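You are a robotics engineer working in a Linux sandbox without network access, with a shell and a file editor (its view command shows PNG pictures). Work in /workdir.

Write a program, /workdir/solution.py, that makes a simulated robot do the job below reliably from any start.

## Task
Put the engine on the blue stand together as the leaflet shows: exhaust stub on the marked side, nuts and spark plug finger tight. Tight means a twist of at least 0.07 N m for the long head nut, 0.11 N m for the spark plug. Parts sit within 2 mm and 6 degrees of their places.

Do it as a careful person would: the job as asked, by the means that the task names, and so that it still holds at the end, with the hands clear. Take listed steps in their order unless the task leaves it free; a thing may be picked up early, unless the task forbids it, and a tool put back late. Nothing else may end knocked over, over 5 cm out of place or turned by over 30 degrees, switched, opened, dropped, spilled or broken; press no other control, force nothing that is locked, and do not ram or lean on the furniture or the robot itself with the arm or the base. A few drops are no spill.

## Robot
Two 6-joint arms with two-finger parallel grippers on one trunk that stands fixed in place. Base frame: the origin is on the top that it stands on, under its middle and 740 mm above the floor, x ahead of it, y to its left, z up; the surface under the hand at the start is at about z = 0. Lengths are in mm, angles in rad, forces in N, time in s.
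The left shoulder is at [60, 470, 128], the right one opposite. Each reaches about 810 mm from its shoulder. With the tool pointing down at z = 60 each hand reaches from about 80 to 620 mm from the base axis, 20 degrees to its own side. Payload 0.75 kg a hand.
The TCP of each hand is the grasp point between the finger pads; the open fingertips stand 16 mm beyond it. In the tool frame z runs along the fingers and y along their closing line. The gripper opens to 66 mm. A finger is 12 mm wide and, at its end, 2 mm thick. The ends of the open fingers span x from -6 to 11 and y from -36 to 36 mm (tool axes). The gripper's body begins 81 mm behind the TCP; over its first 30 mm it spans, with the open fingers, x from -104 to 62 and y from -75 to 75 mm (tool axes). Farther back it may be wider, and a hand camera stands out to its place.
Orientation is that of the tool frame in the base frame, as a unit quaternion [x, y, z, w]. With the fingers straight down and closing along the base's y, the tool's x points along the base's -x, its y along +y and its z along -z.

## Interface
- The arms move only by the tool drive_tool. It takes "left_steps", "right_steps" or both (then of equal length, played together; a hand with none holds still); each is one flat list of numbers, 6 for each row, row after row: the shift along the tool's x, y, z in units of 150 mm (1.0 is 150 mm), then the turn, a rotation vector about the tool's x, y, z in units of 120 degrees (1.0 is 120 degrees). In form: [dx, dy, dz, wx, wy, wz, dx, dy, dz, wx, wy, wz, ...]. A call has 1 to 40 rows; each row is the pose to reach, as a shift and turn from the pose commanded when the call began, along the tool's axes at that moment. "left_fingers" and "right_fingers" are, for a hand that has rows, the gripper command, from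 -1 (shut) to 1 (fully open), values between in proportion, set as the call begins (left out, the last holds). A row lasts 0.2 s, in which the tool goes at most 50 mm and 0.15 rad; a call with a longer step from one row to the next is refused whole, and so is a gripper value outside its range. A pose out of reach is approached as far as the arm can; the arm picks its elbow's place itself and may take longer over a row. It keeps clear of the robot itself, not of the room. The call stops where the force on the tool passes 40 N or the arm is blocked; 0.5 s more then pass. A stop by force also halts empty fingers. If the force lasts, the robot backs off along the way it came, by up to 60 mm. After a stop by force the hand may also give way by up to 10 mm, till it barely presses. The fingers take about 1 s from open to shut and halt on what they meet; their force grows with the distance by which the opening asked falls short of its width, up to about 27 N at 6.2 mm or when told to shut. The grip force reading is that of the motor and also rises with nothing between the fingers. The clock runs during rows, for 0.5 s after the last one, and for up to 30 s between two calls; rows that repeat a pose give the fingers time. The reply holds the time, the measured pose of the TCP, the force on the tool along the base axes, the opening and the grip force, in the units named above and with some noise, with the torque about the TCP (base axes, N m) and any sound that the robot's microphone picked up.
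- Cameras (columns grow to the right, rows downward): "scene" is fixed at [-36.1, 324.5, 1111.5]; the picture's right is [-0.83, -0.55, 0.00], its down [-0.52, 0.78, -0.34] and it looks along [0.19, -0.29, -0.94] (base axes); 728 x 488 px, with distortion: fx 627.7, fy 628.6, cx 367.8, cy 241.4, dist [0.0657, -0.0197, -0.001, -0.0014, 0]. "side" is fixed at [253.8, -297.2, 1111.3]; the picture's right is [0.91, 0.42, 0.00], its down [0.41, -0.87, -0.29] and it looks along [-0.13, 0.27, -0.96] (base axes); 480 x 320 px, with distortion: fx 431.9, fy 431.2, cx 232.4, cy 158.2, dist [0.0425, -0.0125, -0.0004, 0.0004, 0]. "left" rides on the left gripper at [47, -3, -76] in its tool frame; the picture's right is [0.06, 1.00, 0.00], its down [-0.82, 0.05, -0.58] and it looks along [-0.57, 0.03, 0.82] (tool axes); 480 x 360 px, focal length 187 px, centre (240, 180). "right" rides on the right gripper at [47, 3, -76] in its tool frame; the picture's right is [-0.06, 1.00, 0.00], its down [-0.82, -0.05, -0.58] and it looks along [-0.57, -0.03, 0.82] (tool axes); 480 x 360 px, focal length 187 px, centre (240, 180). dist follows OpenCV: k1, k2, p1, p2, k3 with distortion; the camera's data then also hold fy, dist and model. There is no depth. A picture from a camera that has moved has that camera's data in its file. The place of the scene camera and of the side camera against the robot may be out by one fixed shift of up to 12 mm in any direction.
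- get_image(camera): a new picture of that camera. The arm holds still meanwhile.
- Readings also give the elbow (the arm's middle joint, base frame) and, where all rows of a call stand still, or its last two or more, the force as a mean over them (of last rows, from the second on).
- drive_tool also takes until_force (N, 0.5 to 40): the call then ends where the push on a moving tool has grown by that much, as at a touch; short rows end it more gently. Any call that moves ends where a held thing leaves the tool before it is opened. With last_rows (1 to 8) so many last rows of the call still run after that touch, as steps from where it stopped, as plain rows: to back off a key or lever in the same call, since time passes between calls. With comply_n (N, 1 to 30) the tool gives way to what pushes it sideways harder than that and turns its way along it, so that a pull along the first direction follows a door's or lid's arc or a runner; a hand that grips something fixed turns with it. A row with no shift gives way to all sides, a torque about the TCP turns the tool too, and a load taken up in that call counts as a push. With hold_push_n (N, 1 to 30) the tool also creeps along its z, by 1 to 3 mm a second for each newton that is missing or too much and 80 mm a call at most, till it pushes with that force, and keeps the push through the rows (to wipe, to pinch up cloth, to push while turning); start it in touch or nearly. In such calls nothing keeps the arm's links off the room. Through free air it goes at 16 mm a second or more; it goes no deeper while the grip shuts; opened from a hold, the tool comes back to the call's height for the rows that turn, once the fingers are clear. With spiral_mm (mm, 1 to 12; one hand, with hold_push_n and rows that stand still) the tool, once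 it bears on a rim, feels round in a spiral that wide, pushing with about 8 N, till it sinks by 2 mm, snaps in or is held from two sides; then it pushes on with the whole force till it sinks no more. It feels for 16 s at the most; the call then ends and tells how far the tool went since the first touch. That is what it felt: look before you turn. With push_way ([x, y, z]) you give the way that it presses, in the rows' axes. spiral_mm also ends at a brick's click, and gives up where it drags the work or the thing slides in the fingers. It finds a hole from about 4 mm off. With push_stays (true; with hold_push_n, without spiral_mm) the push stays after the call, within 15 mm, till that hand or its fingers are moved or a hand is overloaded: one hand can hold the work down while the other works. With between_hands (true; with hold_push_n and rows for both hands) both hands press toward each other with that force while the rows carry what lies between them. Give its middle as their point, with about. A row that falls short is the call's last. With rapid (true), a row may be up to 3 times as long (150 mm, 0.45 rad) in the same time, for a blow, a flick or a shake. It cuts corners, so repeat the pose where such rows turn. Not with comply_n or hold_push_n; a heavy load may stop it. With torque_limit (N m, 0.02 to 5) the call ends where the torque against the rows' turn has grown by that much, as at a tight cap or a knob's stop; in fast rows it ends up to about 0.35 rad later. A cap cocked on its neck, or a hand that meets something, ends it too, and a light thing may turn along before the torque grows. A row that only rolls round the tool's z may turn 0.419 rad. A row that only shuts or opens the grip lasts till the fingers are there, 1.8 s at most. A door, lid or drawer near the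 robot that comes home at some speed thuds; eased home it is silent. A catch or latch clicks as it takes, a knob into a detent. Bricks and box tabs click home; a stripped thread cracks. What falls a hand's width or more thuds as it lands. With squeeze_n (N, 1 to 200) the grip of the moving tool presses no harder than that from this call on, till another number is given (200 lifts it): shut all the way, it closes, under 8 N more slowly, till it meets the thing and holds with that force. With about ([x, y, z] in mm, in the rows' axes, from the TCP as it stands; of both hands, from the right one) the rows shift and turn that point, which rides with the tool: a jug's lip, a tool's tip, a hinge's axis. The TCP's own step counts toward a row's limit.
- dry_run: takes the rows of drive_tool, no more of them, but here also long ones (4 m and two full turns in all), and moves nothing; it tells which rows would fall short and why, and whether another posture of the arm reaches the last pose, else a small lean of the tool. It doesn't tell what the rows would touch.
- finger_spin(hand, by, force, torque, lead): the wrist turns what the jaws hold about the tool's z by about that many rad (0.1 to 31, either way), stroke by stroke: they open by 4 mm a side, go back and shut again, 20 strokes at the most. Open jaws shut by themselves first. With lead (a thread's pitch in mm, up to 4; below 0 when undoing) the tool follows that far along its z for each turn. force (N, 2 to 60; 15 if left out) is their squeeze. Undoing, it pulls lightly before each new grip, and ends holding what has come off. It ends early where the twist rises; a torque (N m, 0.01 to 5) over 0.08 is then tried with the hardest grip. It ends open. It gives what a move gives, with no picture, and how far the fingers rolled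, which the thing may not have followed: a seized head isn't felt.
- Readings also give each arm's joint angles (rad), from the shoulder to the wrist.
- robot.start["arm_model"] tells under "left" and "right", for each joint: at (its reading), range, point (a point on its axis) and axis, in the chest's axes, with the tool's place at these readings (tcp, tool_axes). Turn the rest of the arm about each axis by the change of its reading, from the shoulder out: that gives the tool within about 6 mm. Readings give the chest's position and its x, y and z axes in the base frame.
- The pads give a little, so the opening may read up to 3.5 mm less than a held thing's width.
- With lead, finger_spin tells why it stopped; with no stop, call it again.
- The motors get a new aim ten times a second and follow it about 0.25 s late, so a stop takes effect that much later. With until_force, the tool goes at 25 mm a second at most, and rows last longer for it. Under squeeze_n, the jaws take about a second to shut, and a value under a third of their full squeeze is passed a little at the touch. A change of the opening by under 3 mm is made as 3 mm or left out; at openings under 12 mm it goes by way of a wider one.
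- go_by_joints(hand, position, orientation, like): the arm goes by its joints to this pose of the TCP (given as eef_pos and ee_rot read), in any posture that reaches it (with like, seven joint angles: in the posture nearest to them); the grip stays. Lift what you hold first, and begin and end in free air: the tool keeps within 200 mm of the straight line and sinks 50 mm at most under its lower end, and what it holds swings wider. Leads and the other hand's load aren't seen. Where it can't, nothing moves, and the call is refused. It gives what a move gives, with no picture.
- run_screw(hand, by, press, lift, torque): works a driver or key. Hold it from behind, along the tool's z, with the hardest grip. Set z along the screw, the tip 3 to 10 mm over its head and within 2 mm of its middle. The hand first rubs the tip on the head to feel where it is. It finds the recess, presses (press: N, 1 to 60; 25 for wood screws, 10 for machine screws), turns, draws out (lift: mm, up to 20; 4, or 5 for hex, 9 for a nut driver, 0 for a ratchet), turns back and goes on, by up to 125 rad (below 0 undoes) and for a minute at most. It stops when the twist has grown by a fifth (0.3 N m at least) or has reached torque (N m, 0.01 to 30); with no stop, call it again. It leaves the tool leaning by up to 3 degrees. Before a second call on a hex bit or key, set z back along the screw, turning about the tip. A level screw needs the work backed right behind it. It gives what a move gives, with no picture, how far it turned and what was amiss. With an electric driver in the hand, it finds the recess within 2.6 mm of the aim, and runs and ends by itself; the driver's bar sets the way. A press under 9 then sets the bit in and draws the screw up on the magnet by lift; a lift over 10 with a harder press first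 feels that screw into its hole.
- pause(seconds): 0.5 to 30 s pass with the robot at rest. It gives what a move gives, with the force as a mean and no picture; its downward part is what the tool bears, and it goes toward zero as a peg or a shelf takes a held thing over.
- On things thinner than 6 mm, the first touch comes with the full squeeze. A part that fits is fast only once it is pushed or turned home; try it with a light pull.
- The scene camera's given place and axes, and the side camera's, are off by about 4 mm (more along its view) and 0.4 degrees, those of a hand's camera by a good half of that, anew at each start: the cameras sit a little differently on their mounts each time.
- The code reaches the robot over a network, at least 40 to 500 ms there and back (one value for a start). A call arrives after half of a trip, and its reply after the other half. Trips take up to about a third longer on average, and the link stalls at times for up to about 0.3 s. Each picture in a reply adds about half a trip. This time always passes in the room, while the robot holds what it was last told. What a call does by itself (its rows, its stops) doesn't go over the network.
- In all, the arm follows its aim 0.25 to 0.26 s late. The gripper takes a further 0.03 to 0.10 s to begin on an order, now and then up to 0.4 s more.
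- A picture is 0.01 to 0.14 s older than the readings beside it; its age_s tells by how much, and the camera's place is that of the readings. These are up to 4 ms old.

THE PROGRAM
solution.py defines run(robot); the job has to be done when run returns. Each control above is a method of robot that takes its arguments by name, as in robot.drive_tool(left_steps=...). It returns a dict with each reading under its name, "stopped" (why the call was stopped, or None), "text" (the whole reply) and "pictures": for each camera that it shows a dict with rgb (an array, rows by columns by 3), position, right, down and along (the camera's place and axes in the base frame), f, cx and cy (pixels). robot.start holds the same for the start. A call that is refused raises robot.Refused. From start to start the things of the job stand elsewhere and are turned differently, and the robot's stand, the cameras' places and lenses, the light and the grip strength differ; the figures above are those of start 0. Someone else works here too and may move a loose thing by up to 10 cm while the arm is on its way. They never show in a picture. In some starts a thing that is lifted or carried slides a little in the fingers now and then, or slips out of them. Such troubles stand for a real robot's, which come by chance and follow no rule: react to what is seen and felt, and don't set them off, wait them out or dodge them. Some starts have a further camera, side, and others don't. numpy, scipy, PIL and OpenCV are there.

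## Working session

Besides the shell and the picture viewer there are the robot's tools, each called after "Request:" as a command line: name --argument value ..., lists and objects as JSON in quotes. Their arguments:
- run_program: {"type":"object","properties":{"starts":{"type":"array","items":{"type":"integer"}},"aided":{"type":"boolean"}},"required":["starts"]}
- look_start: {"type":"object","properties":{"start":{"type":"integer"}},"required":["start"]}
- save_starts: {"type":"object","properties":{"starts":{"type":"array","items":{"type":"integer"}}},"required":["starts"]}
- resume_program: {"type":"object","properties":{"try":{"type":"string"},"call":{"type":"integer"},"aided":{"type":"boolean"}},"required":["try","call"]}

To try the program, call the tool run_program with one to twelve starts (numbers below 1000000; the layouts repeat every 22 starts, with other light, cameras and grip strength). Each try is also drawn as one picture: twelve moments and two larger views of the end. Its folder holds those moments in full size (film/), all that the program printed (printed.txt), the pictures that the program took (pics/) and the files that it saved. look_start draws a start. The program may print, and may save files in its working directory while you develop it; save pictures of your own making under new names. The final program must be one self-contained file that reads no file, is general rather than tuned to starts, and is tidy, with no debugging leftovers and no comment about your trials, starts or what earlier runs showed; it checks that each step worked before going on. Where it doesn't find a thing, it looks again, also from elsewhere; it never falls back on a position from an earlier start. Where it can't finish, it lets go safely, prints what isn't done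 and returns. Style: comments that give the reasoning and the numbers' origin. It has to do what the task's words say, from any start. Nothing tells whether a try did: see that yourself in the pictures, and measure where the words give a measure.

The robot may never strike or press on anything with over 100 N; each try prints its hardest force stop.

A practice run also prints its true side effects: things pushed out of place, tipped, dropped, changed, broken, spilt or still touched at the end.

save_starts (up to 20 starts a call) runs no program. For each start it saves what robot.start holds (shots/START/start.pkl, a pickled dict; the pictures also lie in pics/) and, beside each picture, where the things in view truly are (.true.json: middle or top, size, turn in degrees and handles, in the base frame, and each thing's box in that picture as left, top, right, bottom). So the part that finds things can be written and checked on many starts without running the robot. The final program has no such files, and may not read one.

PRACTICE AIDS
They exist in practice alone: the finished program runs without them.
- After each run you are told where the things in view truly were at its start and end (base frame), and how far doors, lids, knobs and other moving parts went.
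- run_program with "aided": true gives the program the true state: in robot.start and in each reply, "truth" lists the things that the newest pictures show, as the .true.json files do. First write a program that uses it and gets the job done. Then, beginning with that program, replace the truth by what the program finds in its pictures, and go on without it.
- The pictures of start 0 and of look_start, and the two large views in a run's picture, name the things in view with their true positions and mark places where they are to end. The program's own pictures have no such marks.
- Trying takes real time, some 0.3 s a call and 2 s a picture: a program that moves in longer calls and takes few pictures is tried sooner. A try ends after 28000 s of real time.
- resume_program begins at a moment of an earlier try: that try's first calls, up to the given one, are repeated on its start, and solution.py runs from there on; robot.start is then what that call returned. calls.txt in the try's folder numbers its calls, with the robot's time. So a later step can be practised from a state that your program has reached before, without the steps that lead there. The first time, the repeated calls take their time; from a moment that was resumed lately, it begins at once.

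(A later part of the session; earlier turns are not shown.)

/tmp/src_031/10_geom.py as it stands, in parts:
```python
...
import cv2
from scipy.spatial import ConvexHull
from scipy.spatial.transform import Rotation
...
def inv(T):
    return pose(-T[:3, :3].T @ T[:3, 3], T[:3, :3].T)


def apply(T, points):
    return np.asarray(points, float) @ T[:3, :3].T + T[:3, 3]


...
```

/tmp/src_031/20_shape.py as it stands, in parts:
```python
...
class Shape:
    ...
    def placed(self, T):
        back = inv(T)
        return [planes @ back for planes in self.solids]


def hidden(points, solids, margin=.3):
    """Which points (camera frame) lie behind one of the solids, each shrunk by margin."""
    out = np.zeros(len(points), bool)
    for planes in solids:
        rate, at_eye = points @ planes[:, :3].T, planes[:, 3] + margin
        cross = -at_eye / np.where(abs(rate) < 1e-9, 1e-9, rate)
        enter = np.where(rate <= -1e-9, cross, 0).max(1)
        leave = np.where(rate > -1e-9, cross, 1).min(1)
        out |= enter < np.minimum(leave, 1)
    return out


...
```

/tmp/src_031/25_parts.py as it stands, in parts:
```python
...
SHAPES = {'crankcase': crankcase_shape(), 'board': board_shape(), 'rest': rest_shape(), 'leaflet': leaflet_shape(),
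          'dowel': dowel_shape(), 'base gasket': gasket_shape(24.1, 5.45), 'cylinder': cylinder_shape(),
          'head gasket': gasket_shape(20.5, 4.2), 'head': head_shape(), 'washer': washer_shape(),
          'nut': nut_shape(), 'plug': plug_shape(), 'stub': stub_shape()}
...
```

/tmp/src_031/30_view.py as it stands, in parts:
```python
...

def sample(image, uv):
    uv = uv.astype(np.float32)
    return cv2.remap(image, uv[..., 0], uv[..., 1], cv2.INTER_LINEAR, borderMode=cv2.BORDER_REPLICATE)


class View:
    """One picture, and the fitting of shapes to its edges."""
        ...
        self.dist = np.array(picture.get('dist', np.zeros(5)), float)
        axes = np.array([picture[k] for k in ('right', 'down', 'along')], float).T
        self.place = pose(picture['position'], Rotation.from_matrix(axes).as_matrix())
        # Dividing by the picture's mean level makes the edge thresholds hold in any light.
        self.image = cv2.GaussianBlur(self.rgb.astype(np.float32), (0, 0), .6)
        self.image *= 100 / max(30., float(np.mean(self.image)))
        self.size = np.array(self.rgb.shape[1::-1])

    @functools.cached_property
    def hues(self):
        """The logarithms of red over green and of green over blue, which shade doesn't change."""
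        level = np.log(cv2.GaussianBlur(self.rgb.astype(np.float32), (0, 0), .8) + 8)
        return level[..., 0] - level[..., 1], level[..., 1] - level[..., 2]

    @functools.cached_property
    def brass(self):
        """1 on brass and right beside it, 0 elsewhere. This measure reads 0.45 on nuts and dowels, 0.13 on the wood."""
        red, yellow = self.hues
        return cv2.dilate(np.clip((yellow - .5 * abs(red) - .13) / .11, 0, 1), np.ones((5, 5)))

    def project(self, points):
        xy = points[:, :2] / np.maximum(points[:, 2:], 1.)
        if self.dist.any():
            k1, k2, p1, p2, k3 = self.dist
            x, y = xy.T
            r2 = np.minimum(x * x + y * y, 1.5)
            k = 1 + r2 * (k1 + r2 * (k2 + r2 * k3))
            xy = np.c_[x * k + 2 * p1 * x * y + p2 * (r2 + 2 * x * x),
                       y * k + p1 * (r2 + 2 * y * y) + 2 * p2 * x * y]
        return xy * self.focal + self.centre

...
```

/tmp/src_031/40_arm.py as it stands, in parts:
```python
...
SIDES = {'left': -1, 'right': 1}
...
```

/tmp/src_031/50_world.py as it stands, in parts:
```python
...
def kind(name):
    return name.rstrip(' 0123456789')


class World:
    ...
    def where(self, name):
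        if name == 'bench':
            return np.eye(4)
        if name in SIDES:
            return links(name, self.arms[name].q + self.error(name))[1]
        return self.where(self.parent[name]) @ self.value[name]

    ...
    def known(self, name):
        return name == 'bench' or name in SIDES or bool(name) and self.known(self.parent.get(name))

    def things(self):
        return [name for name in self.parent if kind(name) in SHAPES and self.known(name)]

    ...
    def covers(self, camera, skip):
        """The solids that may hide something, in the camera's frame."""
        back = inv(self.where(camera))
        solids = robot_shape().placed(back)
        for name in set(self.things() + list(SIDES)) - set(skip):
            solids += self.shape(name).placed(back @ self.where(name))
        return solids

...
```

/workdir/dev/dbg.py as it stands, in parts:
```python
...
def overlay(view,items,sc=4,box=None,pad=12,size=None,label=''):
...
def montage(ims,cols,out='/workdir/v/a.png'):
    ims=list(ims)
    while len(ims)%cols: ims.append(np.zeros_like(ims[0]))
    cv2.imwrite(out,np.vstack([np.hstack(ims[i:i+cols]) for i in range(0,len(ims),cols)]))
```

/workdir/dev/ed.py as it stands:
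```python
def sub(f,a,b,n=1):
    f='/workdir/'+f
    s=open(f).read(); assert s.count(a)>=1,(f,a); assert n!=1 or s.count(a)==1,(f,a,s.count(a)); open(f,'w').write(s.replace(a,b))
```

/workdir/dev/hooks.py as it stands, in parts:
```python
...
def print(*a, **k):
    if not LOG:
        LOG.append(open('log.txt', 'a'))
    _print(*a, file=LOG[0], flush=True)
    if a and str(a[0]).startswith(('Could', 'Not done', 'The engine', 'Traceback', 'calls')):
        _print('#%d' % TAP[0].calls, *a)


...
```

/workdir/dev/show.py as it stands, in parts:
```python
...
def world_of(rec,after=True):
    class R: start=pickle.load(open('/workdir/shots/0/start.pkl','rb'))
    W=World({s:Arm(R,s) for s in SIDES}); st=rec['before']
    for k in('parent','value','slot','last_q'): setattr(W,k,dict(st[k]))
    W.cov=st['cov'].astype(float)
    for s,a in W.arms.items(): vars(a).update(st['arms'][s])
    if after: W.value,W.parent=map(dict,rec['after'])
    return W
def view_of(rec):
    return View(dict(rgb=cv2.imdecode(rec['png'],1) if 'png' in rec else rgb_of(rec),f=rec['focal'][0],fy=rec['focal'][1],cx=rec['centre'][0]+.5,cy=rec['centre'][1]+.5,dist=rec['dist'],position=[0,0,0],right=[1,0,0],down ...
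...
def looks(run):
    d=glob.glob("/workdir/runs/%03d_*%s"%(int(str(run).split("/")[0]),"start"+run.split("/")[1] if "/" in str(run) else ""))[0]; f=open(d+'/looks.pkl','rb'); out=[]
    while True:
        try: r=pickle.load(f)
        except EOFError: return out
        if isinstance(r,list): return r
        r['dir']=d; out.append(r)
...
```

View /workdir/v/a.png

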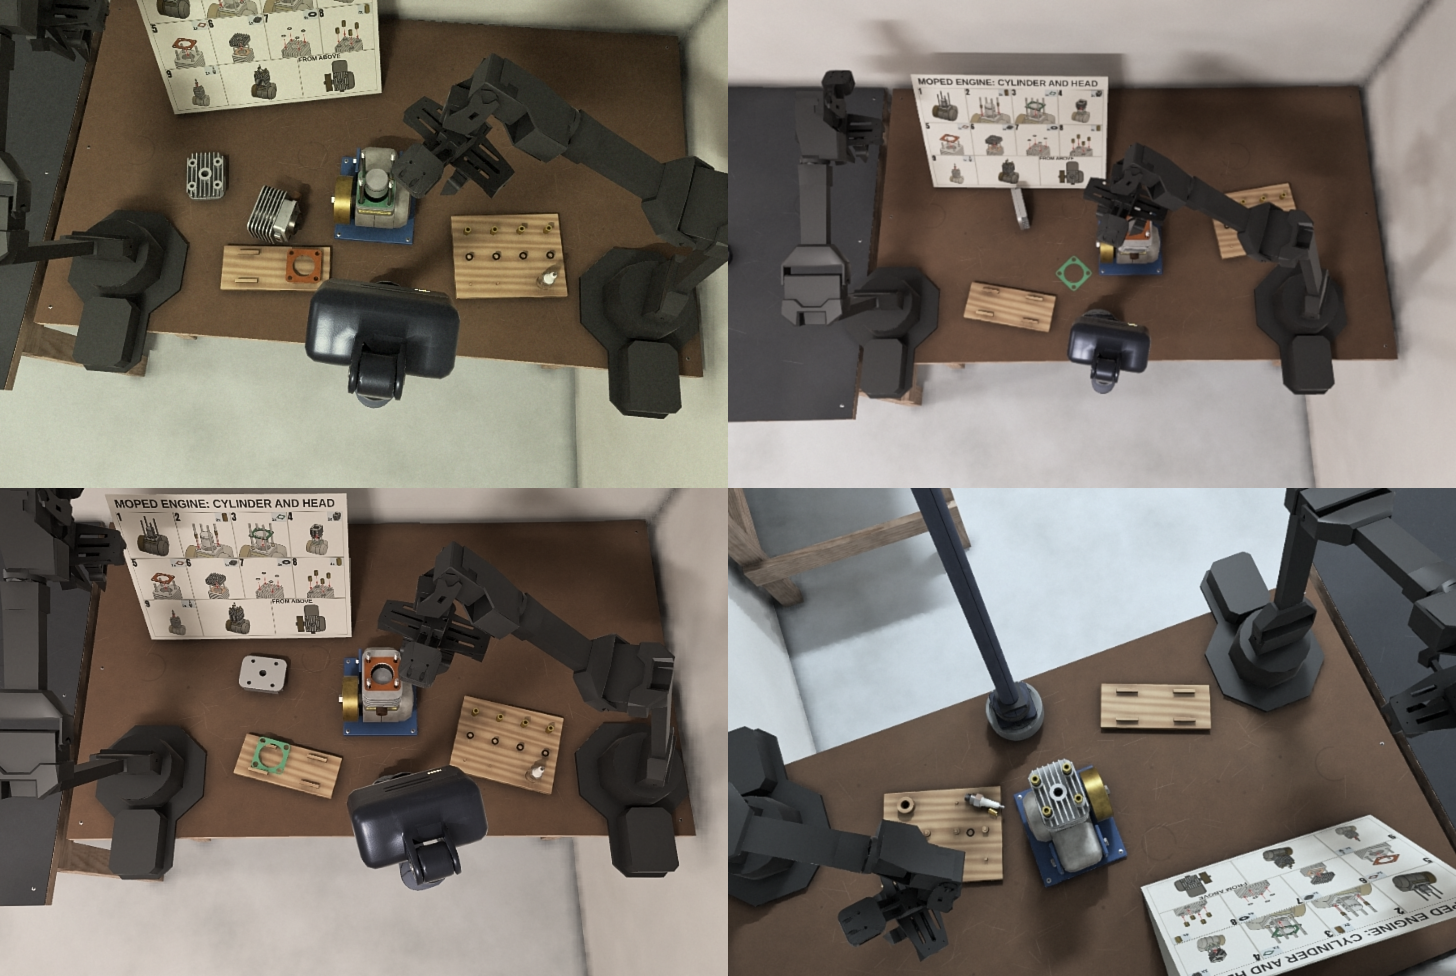

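```bash
cd /workdir/dev; cat > hue.py <<'E'
from show import *
import collections
band=[(a*x,b*y,.5) for x,y in((28.3,13),(13,28.3),(28.3,0),(0,28.3)) for a in(1,-1) for b in(1,-1)]
ring=lambda r,z,n=12:[(r*math.cos(a),r*math.sin(a),z) for a in np.arange(n)*2*math.pi/n]
P={'base gasket':band,'head gasket':band,'cylinder':[(x,y,78.1) for x in(-10,0,10) for y in(-35,35)],'head':ring(9.7,22.1),'washer':ring(5.4,2.1),
   'nut':ring(5.7,10),'dowel':ring(4.8,8),'plug':ring(5.7,52),'board':[(x,y,12.1) for x in(-50,0,95,-95) for y in(-30,20,70)],'rest':[(x,y,12.1) for x in(-90,0,90) for y in(-30,0,30)]}
out=collections.defaultdict(list)
for run in sys.argv[1:]:
    L=looks(run)
    for rec in L[:400:3]:
        W=world_of(rec); c=rec['camera']
        if not W.known('crankcase') or not W.known('board'): continue
        v=view_of(rec); back=inv(W.where(c)); cov=W.covers(c,[])
        r,y=v.hues; lum=np.log(v.rgb.astype(np.float32).mean(2)+8); F=np.dstack([r,y,lum])
        def at(pts,cov):
            X=apply(back,pts); uv=v.project(X)
            k=(X[:,2]>30)&(uv>3).all(1)&(uv<v.size-4).all(1)&~hidden(X*(1-1/X[:,2:]),cov,0)
            return sample(F,uv[k][None])[0] if k.sum() else np.zeros((0,3))
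        g=at([(x,yy,0.1) for x in range(0,500,25) for yy in range(-500,500,25)],cov)
        if len(g)<20: continue
        ref=np.median(g,0); fixed=c.split()[0] not in SIDES
        out['ref',run,c].append(ref); out['bench',fixed].append(g-ref)
        for n in W.things():
            if kind(n) in P and W.parent[n] not in SIDES:
                if not fixed and np.linalg.norm(apply(back,W.where(n)[:3,3]))>260: continue
                s=at(apply(W.where(n),P[kind(n)]),cov)
                if len(s)>3: out[kind(n),fixed].append([np.median(s,0)-ref])
np.set_printoptions(precision=2,suppress=True,linewidth=200)
for k in sorted(out,key=str):
    a=np.vstack(out[k]); print(k,len(a),*[np.percentile(a[:,i],(10,50,90)) for i in range(3)])
E
timeout 550 python3 hue.py 30/110 30/112 30/117 30/122 30/125 31/205 31/216
```

```text
('base gasket', False) 12 [-0.64 -0.62 -0.54] [0.01 0.05 0.07] [0.1  0.22 0.42]
('base gasket', True) 17 [-0.57 -0.43 -0.27] [-0.02  0.05  0.07] [0.16 0.62 0.68]
('bench', False) 45300 [-0.02  0.    0.01] [-0.02  0.    0.02] [-0.37  0.    0.16]
('bench', True) 9040 [-0.03  0.    0.01] [-0.03  0.    0.02] [-0.24  0.    0.17]
('board', False) 48 [-0.06 -0.04 -0.02] [0.02 0.05 0.06] [0.45 0.58 0.72]
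('board', True) 25 [-0.04 -0.03 -0.02] [0.04 0.05 0.05] [0.47 0.53 0.59]
('cylinder', False) 26 [-0.22 -0.21 -0.18] [-0.18 -0.17 -0.12] [0.22 0.71 0.91]
('cylinder', True) 16 [-0.22 -0.21 -0.2 ] [-0.17 -0.16 -0.15] [0.25 0.82 0.86]
('dowel', False) 65 [-0.4  -0.01  0.08] [0.07 0.21 0.37] [-1.1  -0.25  0.15]
('dowel', True) 19 [-0.17 -0.12  0.06] [-0.05  0.04  0.25] [-0.52 -0.06  0.21]
('head gasket', False) 18 [-0.17  0.12  0.3 ] [-0.15  0.22  0.32] [0.04 0.42 1.06]
('head gasket', True) 17 [0.17 0.24 0.27] [0.17 0.23 0.28] [0.04 0.22 0.32]
('head', False) 146 [-0.23 -0.22 -0.2 ] [-0.19 -0.18 -0.15] [0.32 0.7  0.94]
('head', True) 21 [-0.22 -0.21 -0.2 ] [-0.18 -0.17 -0.13] [0.51 0.8  0.89]
('nut', False) 116 [-0.1  -0.08  0.09] [0.3  0.36 0.55] [-0.32 -0.11  0.2 ]
('nut', True) 57 [-0.12  0.03  0.04] [0.08 0.26 0.34] [-0.17  0.    0.18]
('plug', False) 40 [-0.19 -0.17 -0.13] [-0.13 -0.11 -0.08] [0.2  0.44 0.71]
('plug', True) 21 [-0.2  -0.18 -0.16] [-0.17 -0.15 -0.12] [0.75 0.88 1.05]
('ref', '30/110', 'left camera') 40 [0.22 0.22 0.23] [0.2  0.21 0.21] [4.18 4.28 4.39]
('ref', '30/110', 'right camera') 44 [0.22 0.23 0.23] [0.21 0.22 0.22] [4.11 4.21 4.29]
('ref', '30/110', 'scene camera') 3 [0.24 0.24 0.24] [0.22 0.22 0.22] [4.19 4.2  4.2 ]
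('ref', '30/110', 'side camera') 2 [0.23 0.23 0.23] [0.22 0.23 0.23] [4.14 4.15 4.16]
('ref', '30/112', 'left camera') 16 [0.25 0.26 0.27] [0.13 0.14 0.15] [4.33 4.45 4.53]
('ref', '30/112', 'right camera') 16 [0.25 0.26 0.26] [0.15 0.16 0.16] [4.19 4.29 4.35]
('ref', '30/112', 'side camera') 1 [0.12 0.12 0.12] [0.1 0.1 0.1] [4.05 4.05 4.05]
('ref', '30/117', 'left camera') 39 [0.19 0.2  0.2 ] [0.19 0.2  0.2 ] [4.31 4.39 4.52]
('ref', '30/117', 'right camera') 44 [0.22 0.22 0.23] [0.18 0.19 0.19] [3.99 4.11 4.19]
('ref', '30/117', 'scene camera') 3 [0.23 0.23 0.23] [0.18 0.18 0.18] [4.38 4.38 4.39]
('ref', '30/117', 'side camera') 4 [0.18 0.19 0.19] [0.16 0.17 0.17] [4.26 4.28 4.3 ]
('ref', '30/122', 'left camera') 20 [0.2  0.21 0.22] [0.18 0.19 0.2 ] [4.33 4.45 4.54]
('ref', '30/122', 'right camera') 34 [0.2  0.21 0.21] [0.2  0.21 0.22] [4.24 4.38 4.45]
('ref', '30/122', 'scene camera') 2 [0.21 0.21 0.21] [0.2 0.2 0.2] [4.34 4.35 4.36]
('ref', '30/122', 'side camera') 2 [0.13 0.13 0.13] [0.15 0.15 0.15] [4.38 4.38 4.38]
('ref', '30/125', 'left camera') 49 [0.22 0.22 0.22] [0.2 0.2 0.2] [4.27 4.35 4.41]
('ref', '30/125', 'right camera') 42 [0.19 0.2  0.2 ] [0.17 0.18 0.19] [4.17 4.26 4.38]
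('ref', '30/125', 'side camera') 3 [0.26 0.26 0.27] [0.22 0.22 0.23] [4.16 4.17 4.17]
('ref', '31/205', 'left camera') 7 [0.17 0.17 0.17] [0.17 0.17 0.18] [4.19 4.3  4.4 ]
('ref', '31/205', 'right camera') 25 [0.25 0.27 0.28] [0.23 0.25 0.26] [4.12 4.26 4.36]
('ref', '31/205', 'side camera') 2 [0.23 0.23 0.23] [0.23 0.23 0.23] [4.01 4.01 4.01]
('ref', '31/216', 'left camera') 8 [0.23 0.25 0.26] [0.17 0.19 0.19] [4.11 4.21 4.35]
('ref', '31/216', 'right camera') 20 [0.24 0.25 0.25] [0.16 0.18 0.18] [4.21 4.28 4.34]
('ref', '31/216', 'scene camera') 1 [0.25 0.25 0.25] [0.2 0.2 0.2] [4.25 4.25 4.25]
('ref', '31/216', 'side camera') 3 [0.2 0.2 0.2] [0.14 0.14 0.14] [4.29 4.29 4.3 ]
('rest', False) 7 [-0.06 -0.04 -0.03] [0.02 0.04 0.06] [0.49 0.54 0.8 ]
('rest', True) 26 [-0.06 -0.04 -0.02] [0.03 0.06 0.07] [0.62 0.69 0.75]
('washer', False) 304 [-0.21 -0.18 -0.1 ] [-0.17 -0.13  0.12] [-1.5  -0.99 -0.53]
('washer', True) 82 [-0.18 -0.01  0.01] [-0.11  0.07  0.09] [-0.5  -0.2   0.11]
```

```bash
cd /workdir/dev; cat > paint.py <<'E'
from show import *
PA={'wood':(0,0),'grey':(-.21,-.17),'brass':(-.05,.35),'green':(-.6,.05),'copper':(.24,.23),'blue':(-.6,-.55)}
COL=np.array([(30,50,80),(200,200,200),(0,255,255),(0,255,0),(0,80,255),(255,0,0),(110,110,110),(0,0,0)],np.uint8)
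def paints(v):
    hues=np.dstack(v.hues); k=np.linalg.norm(hues-(.22,.19),axis=2)<.12
    wood=np.median(hues[k],0); lum=np.log(cv2.GaussianBlur(v.rgb.astype(np.float32).mean(2),(0,0),.6)+8); lum-=np.median(lum[k])
    c=np.linalg.norm(hues[:,:,None]-wood-list(PA.values()),axis=3).argmin(2)
    c[(c==1)&(lum<.1)]=6; c[(c==6)&(lum<-.4)]=7
    return c
ims=[]
for spec in sys.argv[1:]:
    r,cam,call=spec.split(','); L=[x for x in looks(r) if x['camera'].startswith(cam)]
    rec=min(L,key=lambda x:abs(x['call']-int(call))); v=view_of(rec)
    ims+=[cv2.resize(overlay(v,[],box=(0,0,*v.size),sc=1,label='%s %d'%(r,rec['call'])),(480,360)),cv2.resize(COL[paints(v)],(480,360),interpolation=cv2.INTER_AREA)]
montage(ims,4)
E
python3 paint.py 31/205,right,50 31/205,side,310 31/209,right,345 31/209,right,700 31/212,left,225 31/214,left,190 31/218,right,60 31/217,left,420
```

```text
(no output)
```

View /workdir/v/a.png

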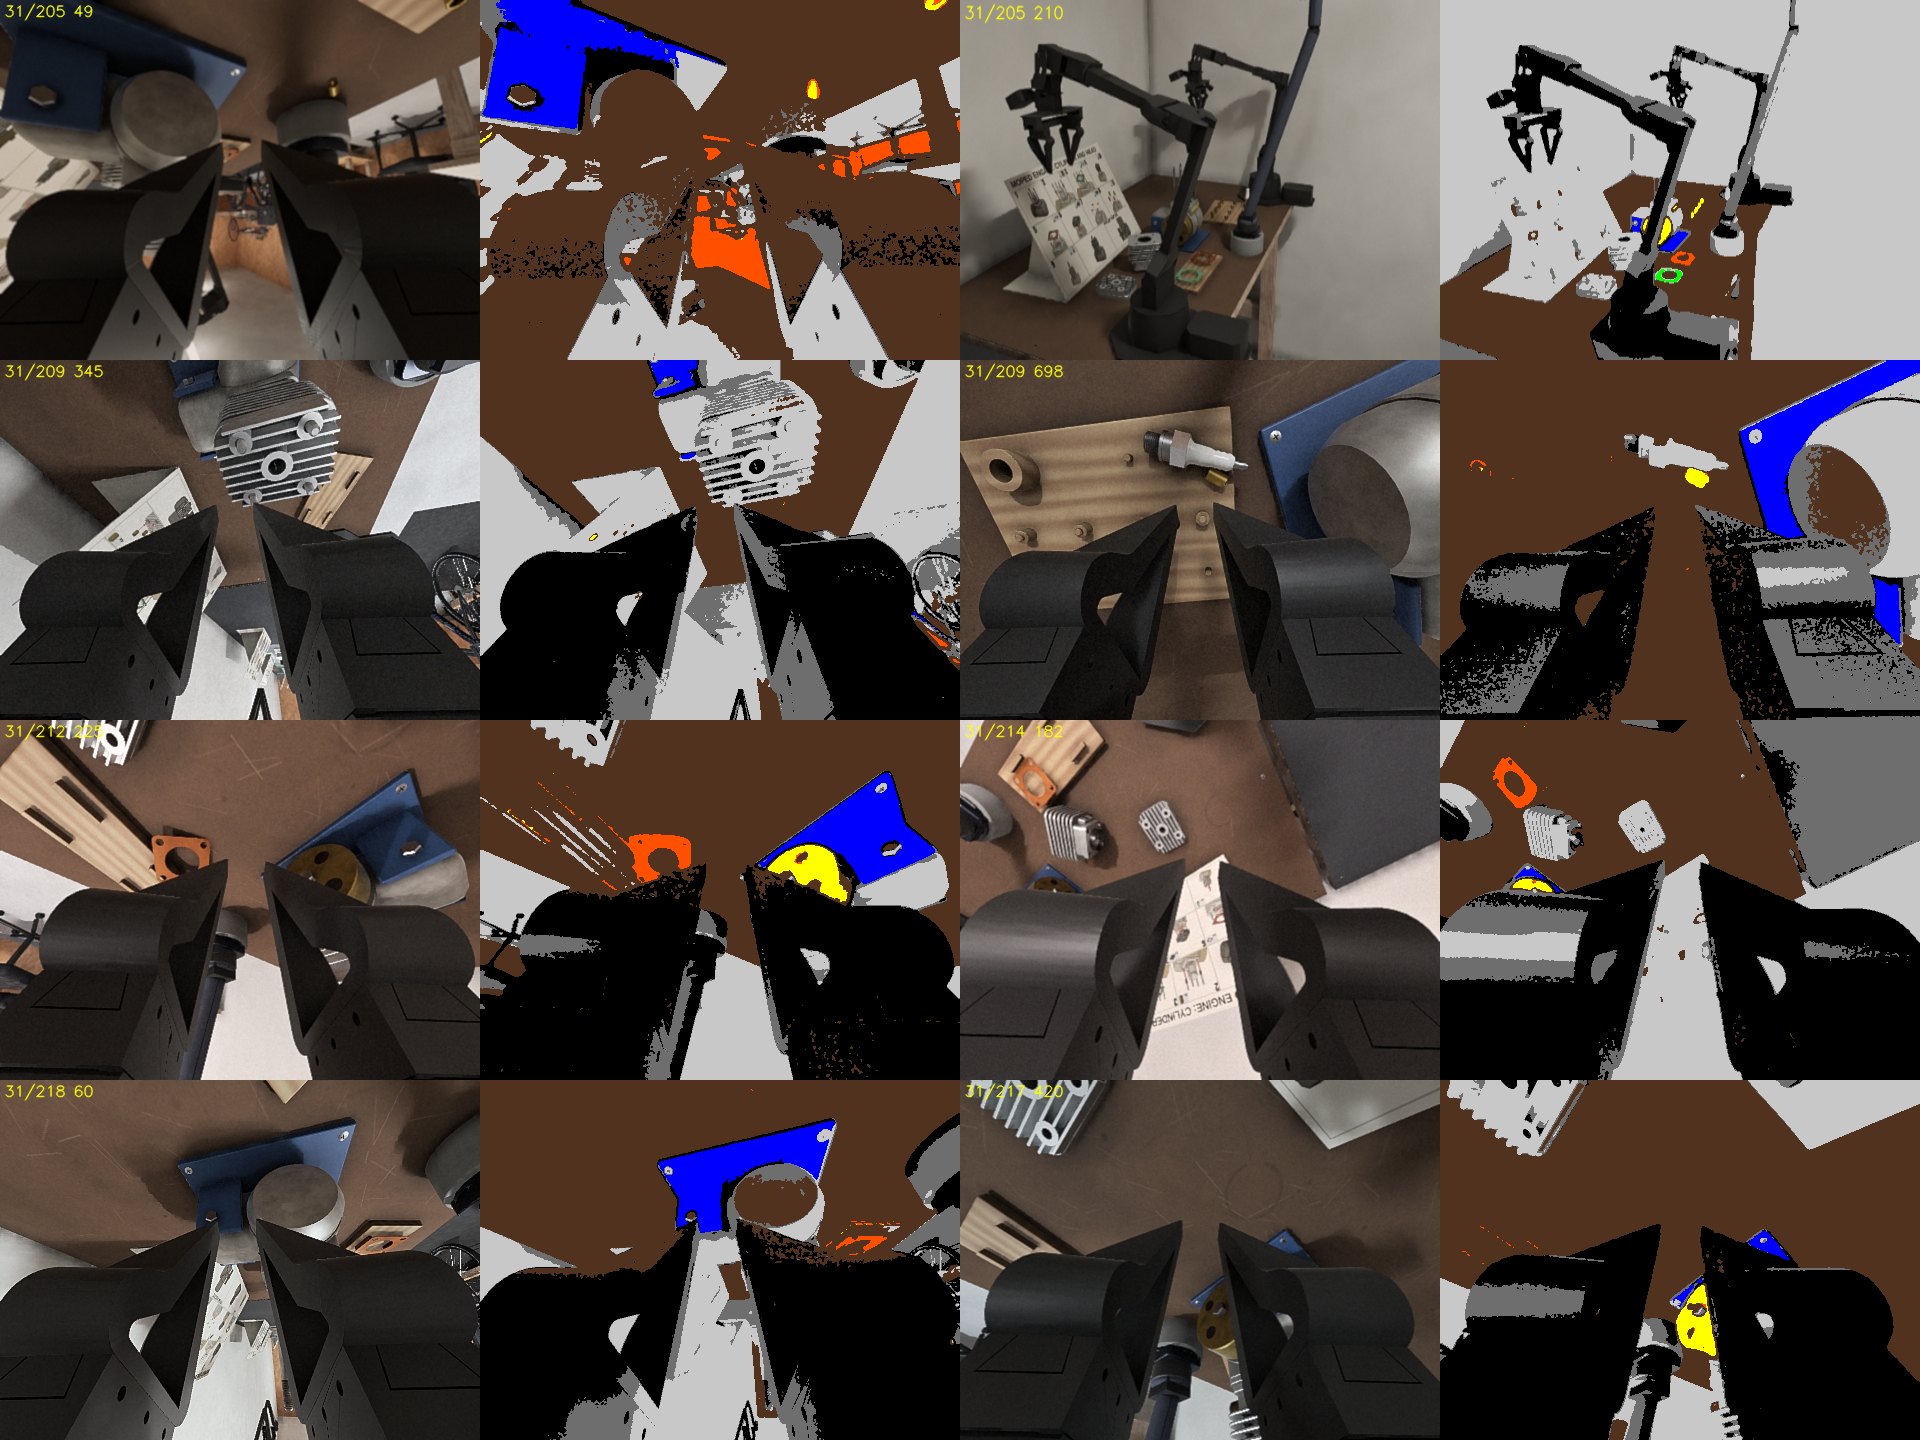

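```bash
cd /workdir/dev; cat > /tmp/e1.py <<'E'
from ed import sub
sub('src/10_geom.py','from scipy.spatial import ConvexHull','from scipy.spatial import ConvexHull, cKDTree')
sub('src/20_shape.py','''def hidden(points, solids, margin=.3):
    """Which points (camera frame) lie behind one of the solids, each shrunk by margin."""
    out = np.zeros(len(points), bool)
    for planes in solids:
        rate, at_eye = points @ planes[:, :3].T, planes[:, 3] + margin
        cross = -at_eye / np.where(abs(rate) < 1e-9, 1e-9, rate)
        enter = np.where(rate <= -1e-9, cross, 0).max(1)
        leave = np.where(rate > -1e-9, cross, 1).min(1)
        out |= enter < np.minimum(leave, 1)
    return out
''','''def depth(rays, solids, margin=0.):
    """How many times its length each ray from the origin runs till it meets one of the solids, each shrunk by margin."""
    out = np.full(len(rays), np.inf)
    for planes in solids:
        rate, at_eye = rays @ planes[:, :3].T, planes[:, 3] + margin
        cross = -at_eye / np.where(abs(rate) < 1e-9, 1e-9, rate)
        enter = np.where(rate <= -1e-9, cross, 0).max(1)
        leave = np.where(rate > -1e-9, cross, np.inf).min(1)
        out = np.where(enter < np.minimum(leave, out), enter, out)
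    return out


def hidden(points, solids, margin=.3):
    """Which points (camera frame) lie behind one of the solids."""
    return depth(points, solids, margin) < 1
''')
sub('src/30_view.py','''def sample(image, uv):''','''# Hues (see View.hues) as measured in pictures: the bench's, and from there those of the paints and metals.
# Board and rest differ from the bench by 0.06 at most.
WOOD = (.22, .19)
PAINTS = {'wood': (0, 0), 'grey': (-.21, -.17), 'brass': (-.05, .35), 'green': (-.6, .05), 'copper': (.24, .23), 'blue': (-.6, -.55)}


def sample(image, uv):''')
sub('src/30_view.py','''    def project(self, points):''','''    @functools.cached_property
    def paints(self):
        """For each paint, the pixels that are nearest to it in hue. The wood in the picture tells the colour cast."""
        hues = np.dstack(self.hues)
        wood = np.median(np.vstack([WOOD, hues[np.linalg.norm(hues - WOOD, axis=2) < .12]]), 0)
        nearest = np.linalg.norm(hues[:, :, None] - wood - list(PAINTS.values()), axis=3).argmin(2)
        return {paint: nearest == k for k, paint in enumerate(PAINTS)}

    def rays(self, uv):
        """Through these pixels, each 1 mm deep."""
        lens = np.c_[np.vstack([np.diag(self.focal), (0, 0)]), (*self.centre, 1)]
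        return np.c_[cv2.undistortPoints(np.array(uv, float)[:, None], lens, self.dist)[:, 0], np.ones(len(uv))]

    def project(self, points):''')
E
PYTHONPATH=. python3 /tmp/e1.py
cat > lab.py <<'E'
from show import *
pts=[]
for run in ['30/110','30/117','30/125']:
    for rec in looks(run)[2:22]:
        W=world_of(rec); c=rec['camera']
        if not W.known('crankcase') or c.split()[0] not in SIDES: continue
        v=view_of(rec); y,x=np.nonzero(v.paints['brass'][:150])
        if not len(x): continue
        r=v.rays(np.c_[x,y]); T=inv(W.where(c))@W.where('crankcase')
        d=depth(r,SHAPES['crankcase'].placed(T)); k=np.isfinite(d)
        pts.append(apply(inv(T),r[k]*d[k,None]))
P=np.vstack(pts); a=P[P[:,1]<36]; b=P[P[:,1]>=36]
for q in(a,b): print(len(q)); print(np.percentile(q,(.5,3,10,50,90,97,99.5),axis=0).round())
E
python3 lab.py
```

```text
1898
[[-33.  13.  -0.]
 [-27.  19.   0.]
 [-26.  21.  35.]
 [-23.  22.  74.]
 [-21.  25. 103.]
 [-14.  27. 103.]
 [ 24.  28. 103.]]
29195
[[-42.  42. -46.]
 [-38.  44. -40.]
 [-31.  47. -32.]
 [ -1.  58. -19.]
 [ 27.  68. -16.]
 [ 35.  69. -16.]
 [ 42.  70. -16.]]
```

```bash
cd /workdir/dev; sed -i "s/c.split()\[0\] not in SIDES: continue/c.split()[0] in SIDES: continue/; s/\[:150\]//; s/\['30\/110','30\/117','30\/125'\]/['31\/205','31\/207','31\/216','30\/117']/; s/\[2:22\]/[2:60]/; s/a=P\[P\[:,1\]<36\]/a=P[(P[:,1]<30)\&(P[:,2]<-1)]/" lab.py; python3 lab.py
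```

```text
263
[[-36. -26. -18.]
 [-36. -21. -17.]
 [-36. -20. -16.]
 [-36.  -2. -12.]
 [-36.  16.  -8.]
 [-36.  21.  -7.]
 [-36.  24.  -6.]]
15008
[[ -44.   43. -103.]
 [ -44.   45.  -94.]
 [ -38.   49.  -79.]
 [ -10.   68.  -33.]
 [  24.   70.  -16.]
 [  34.   70.  -16.]
 [  41.   70.  -16.]]
```

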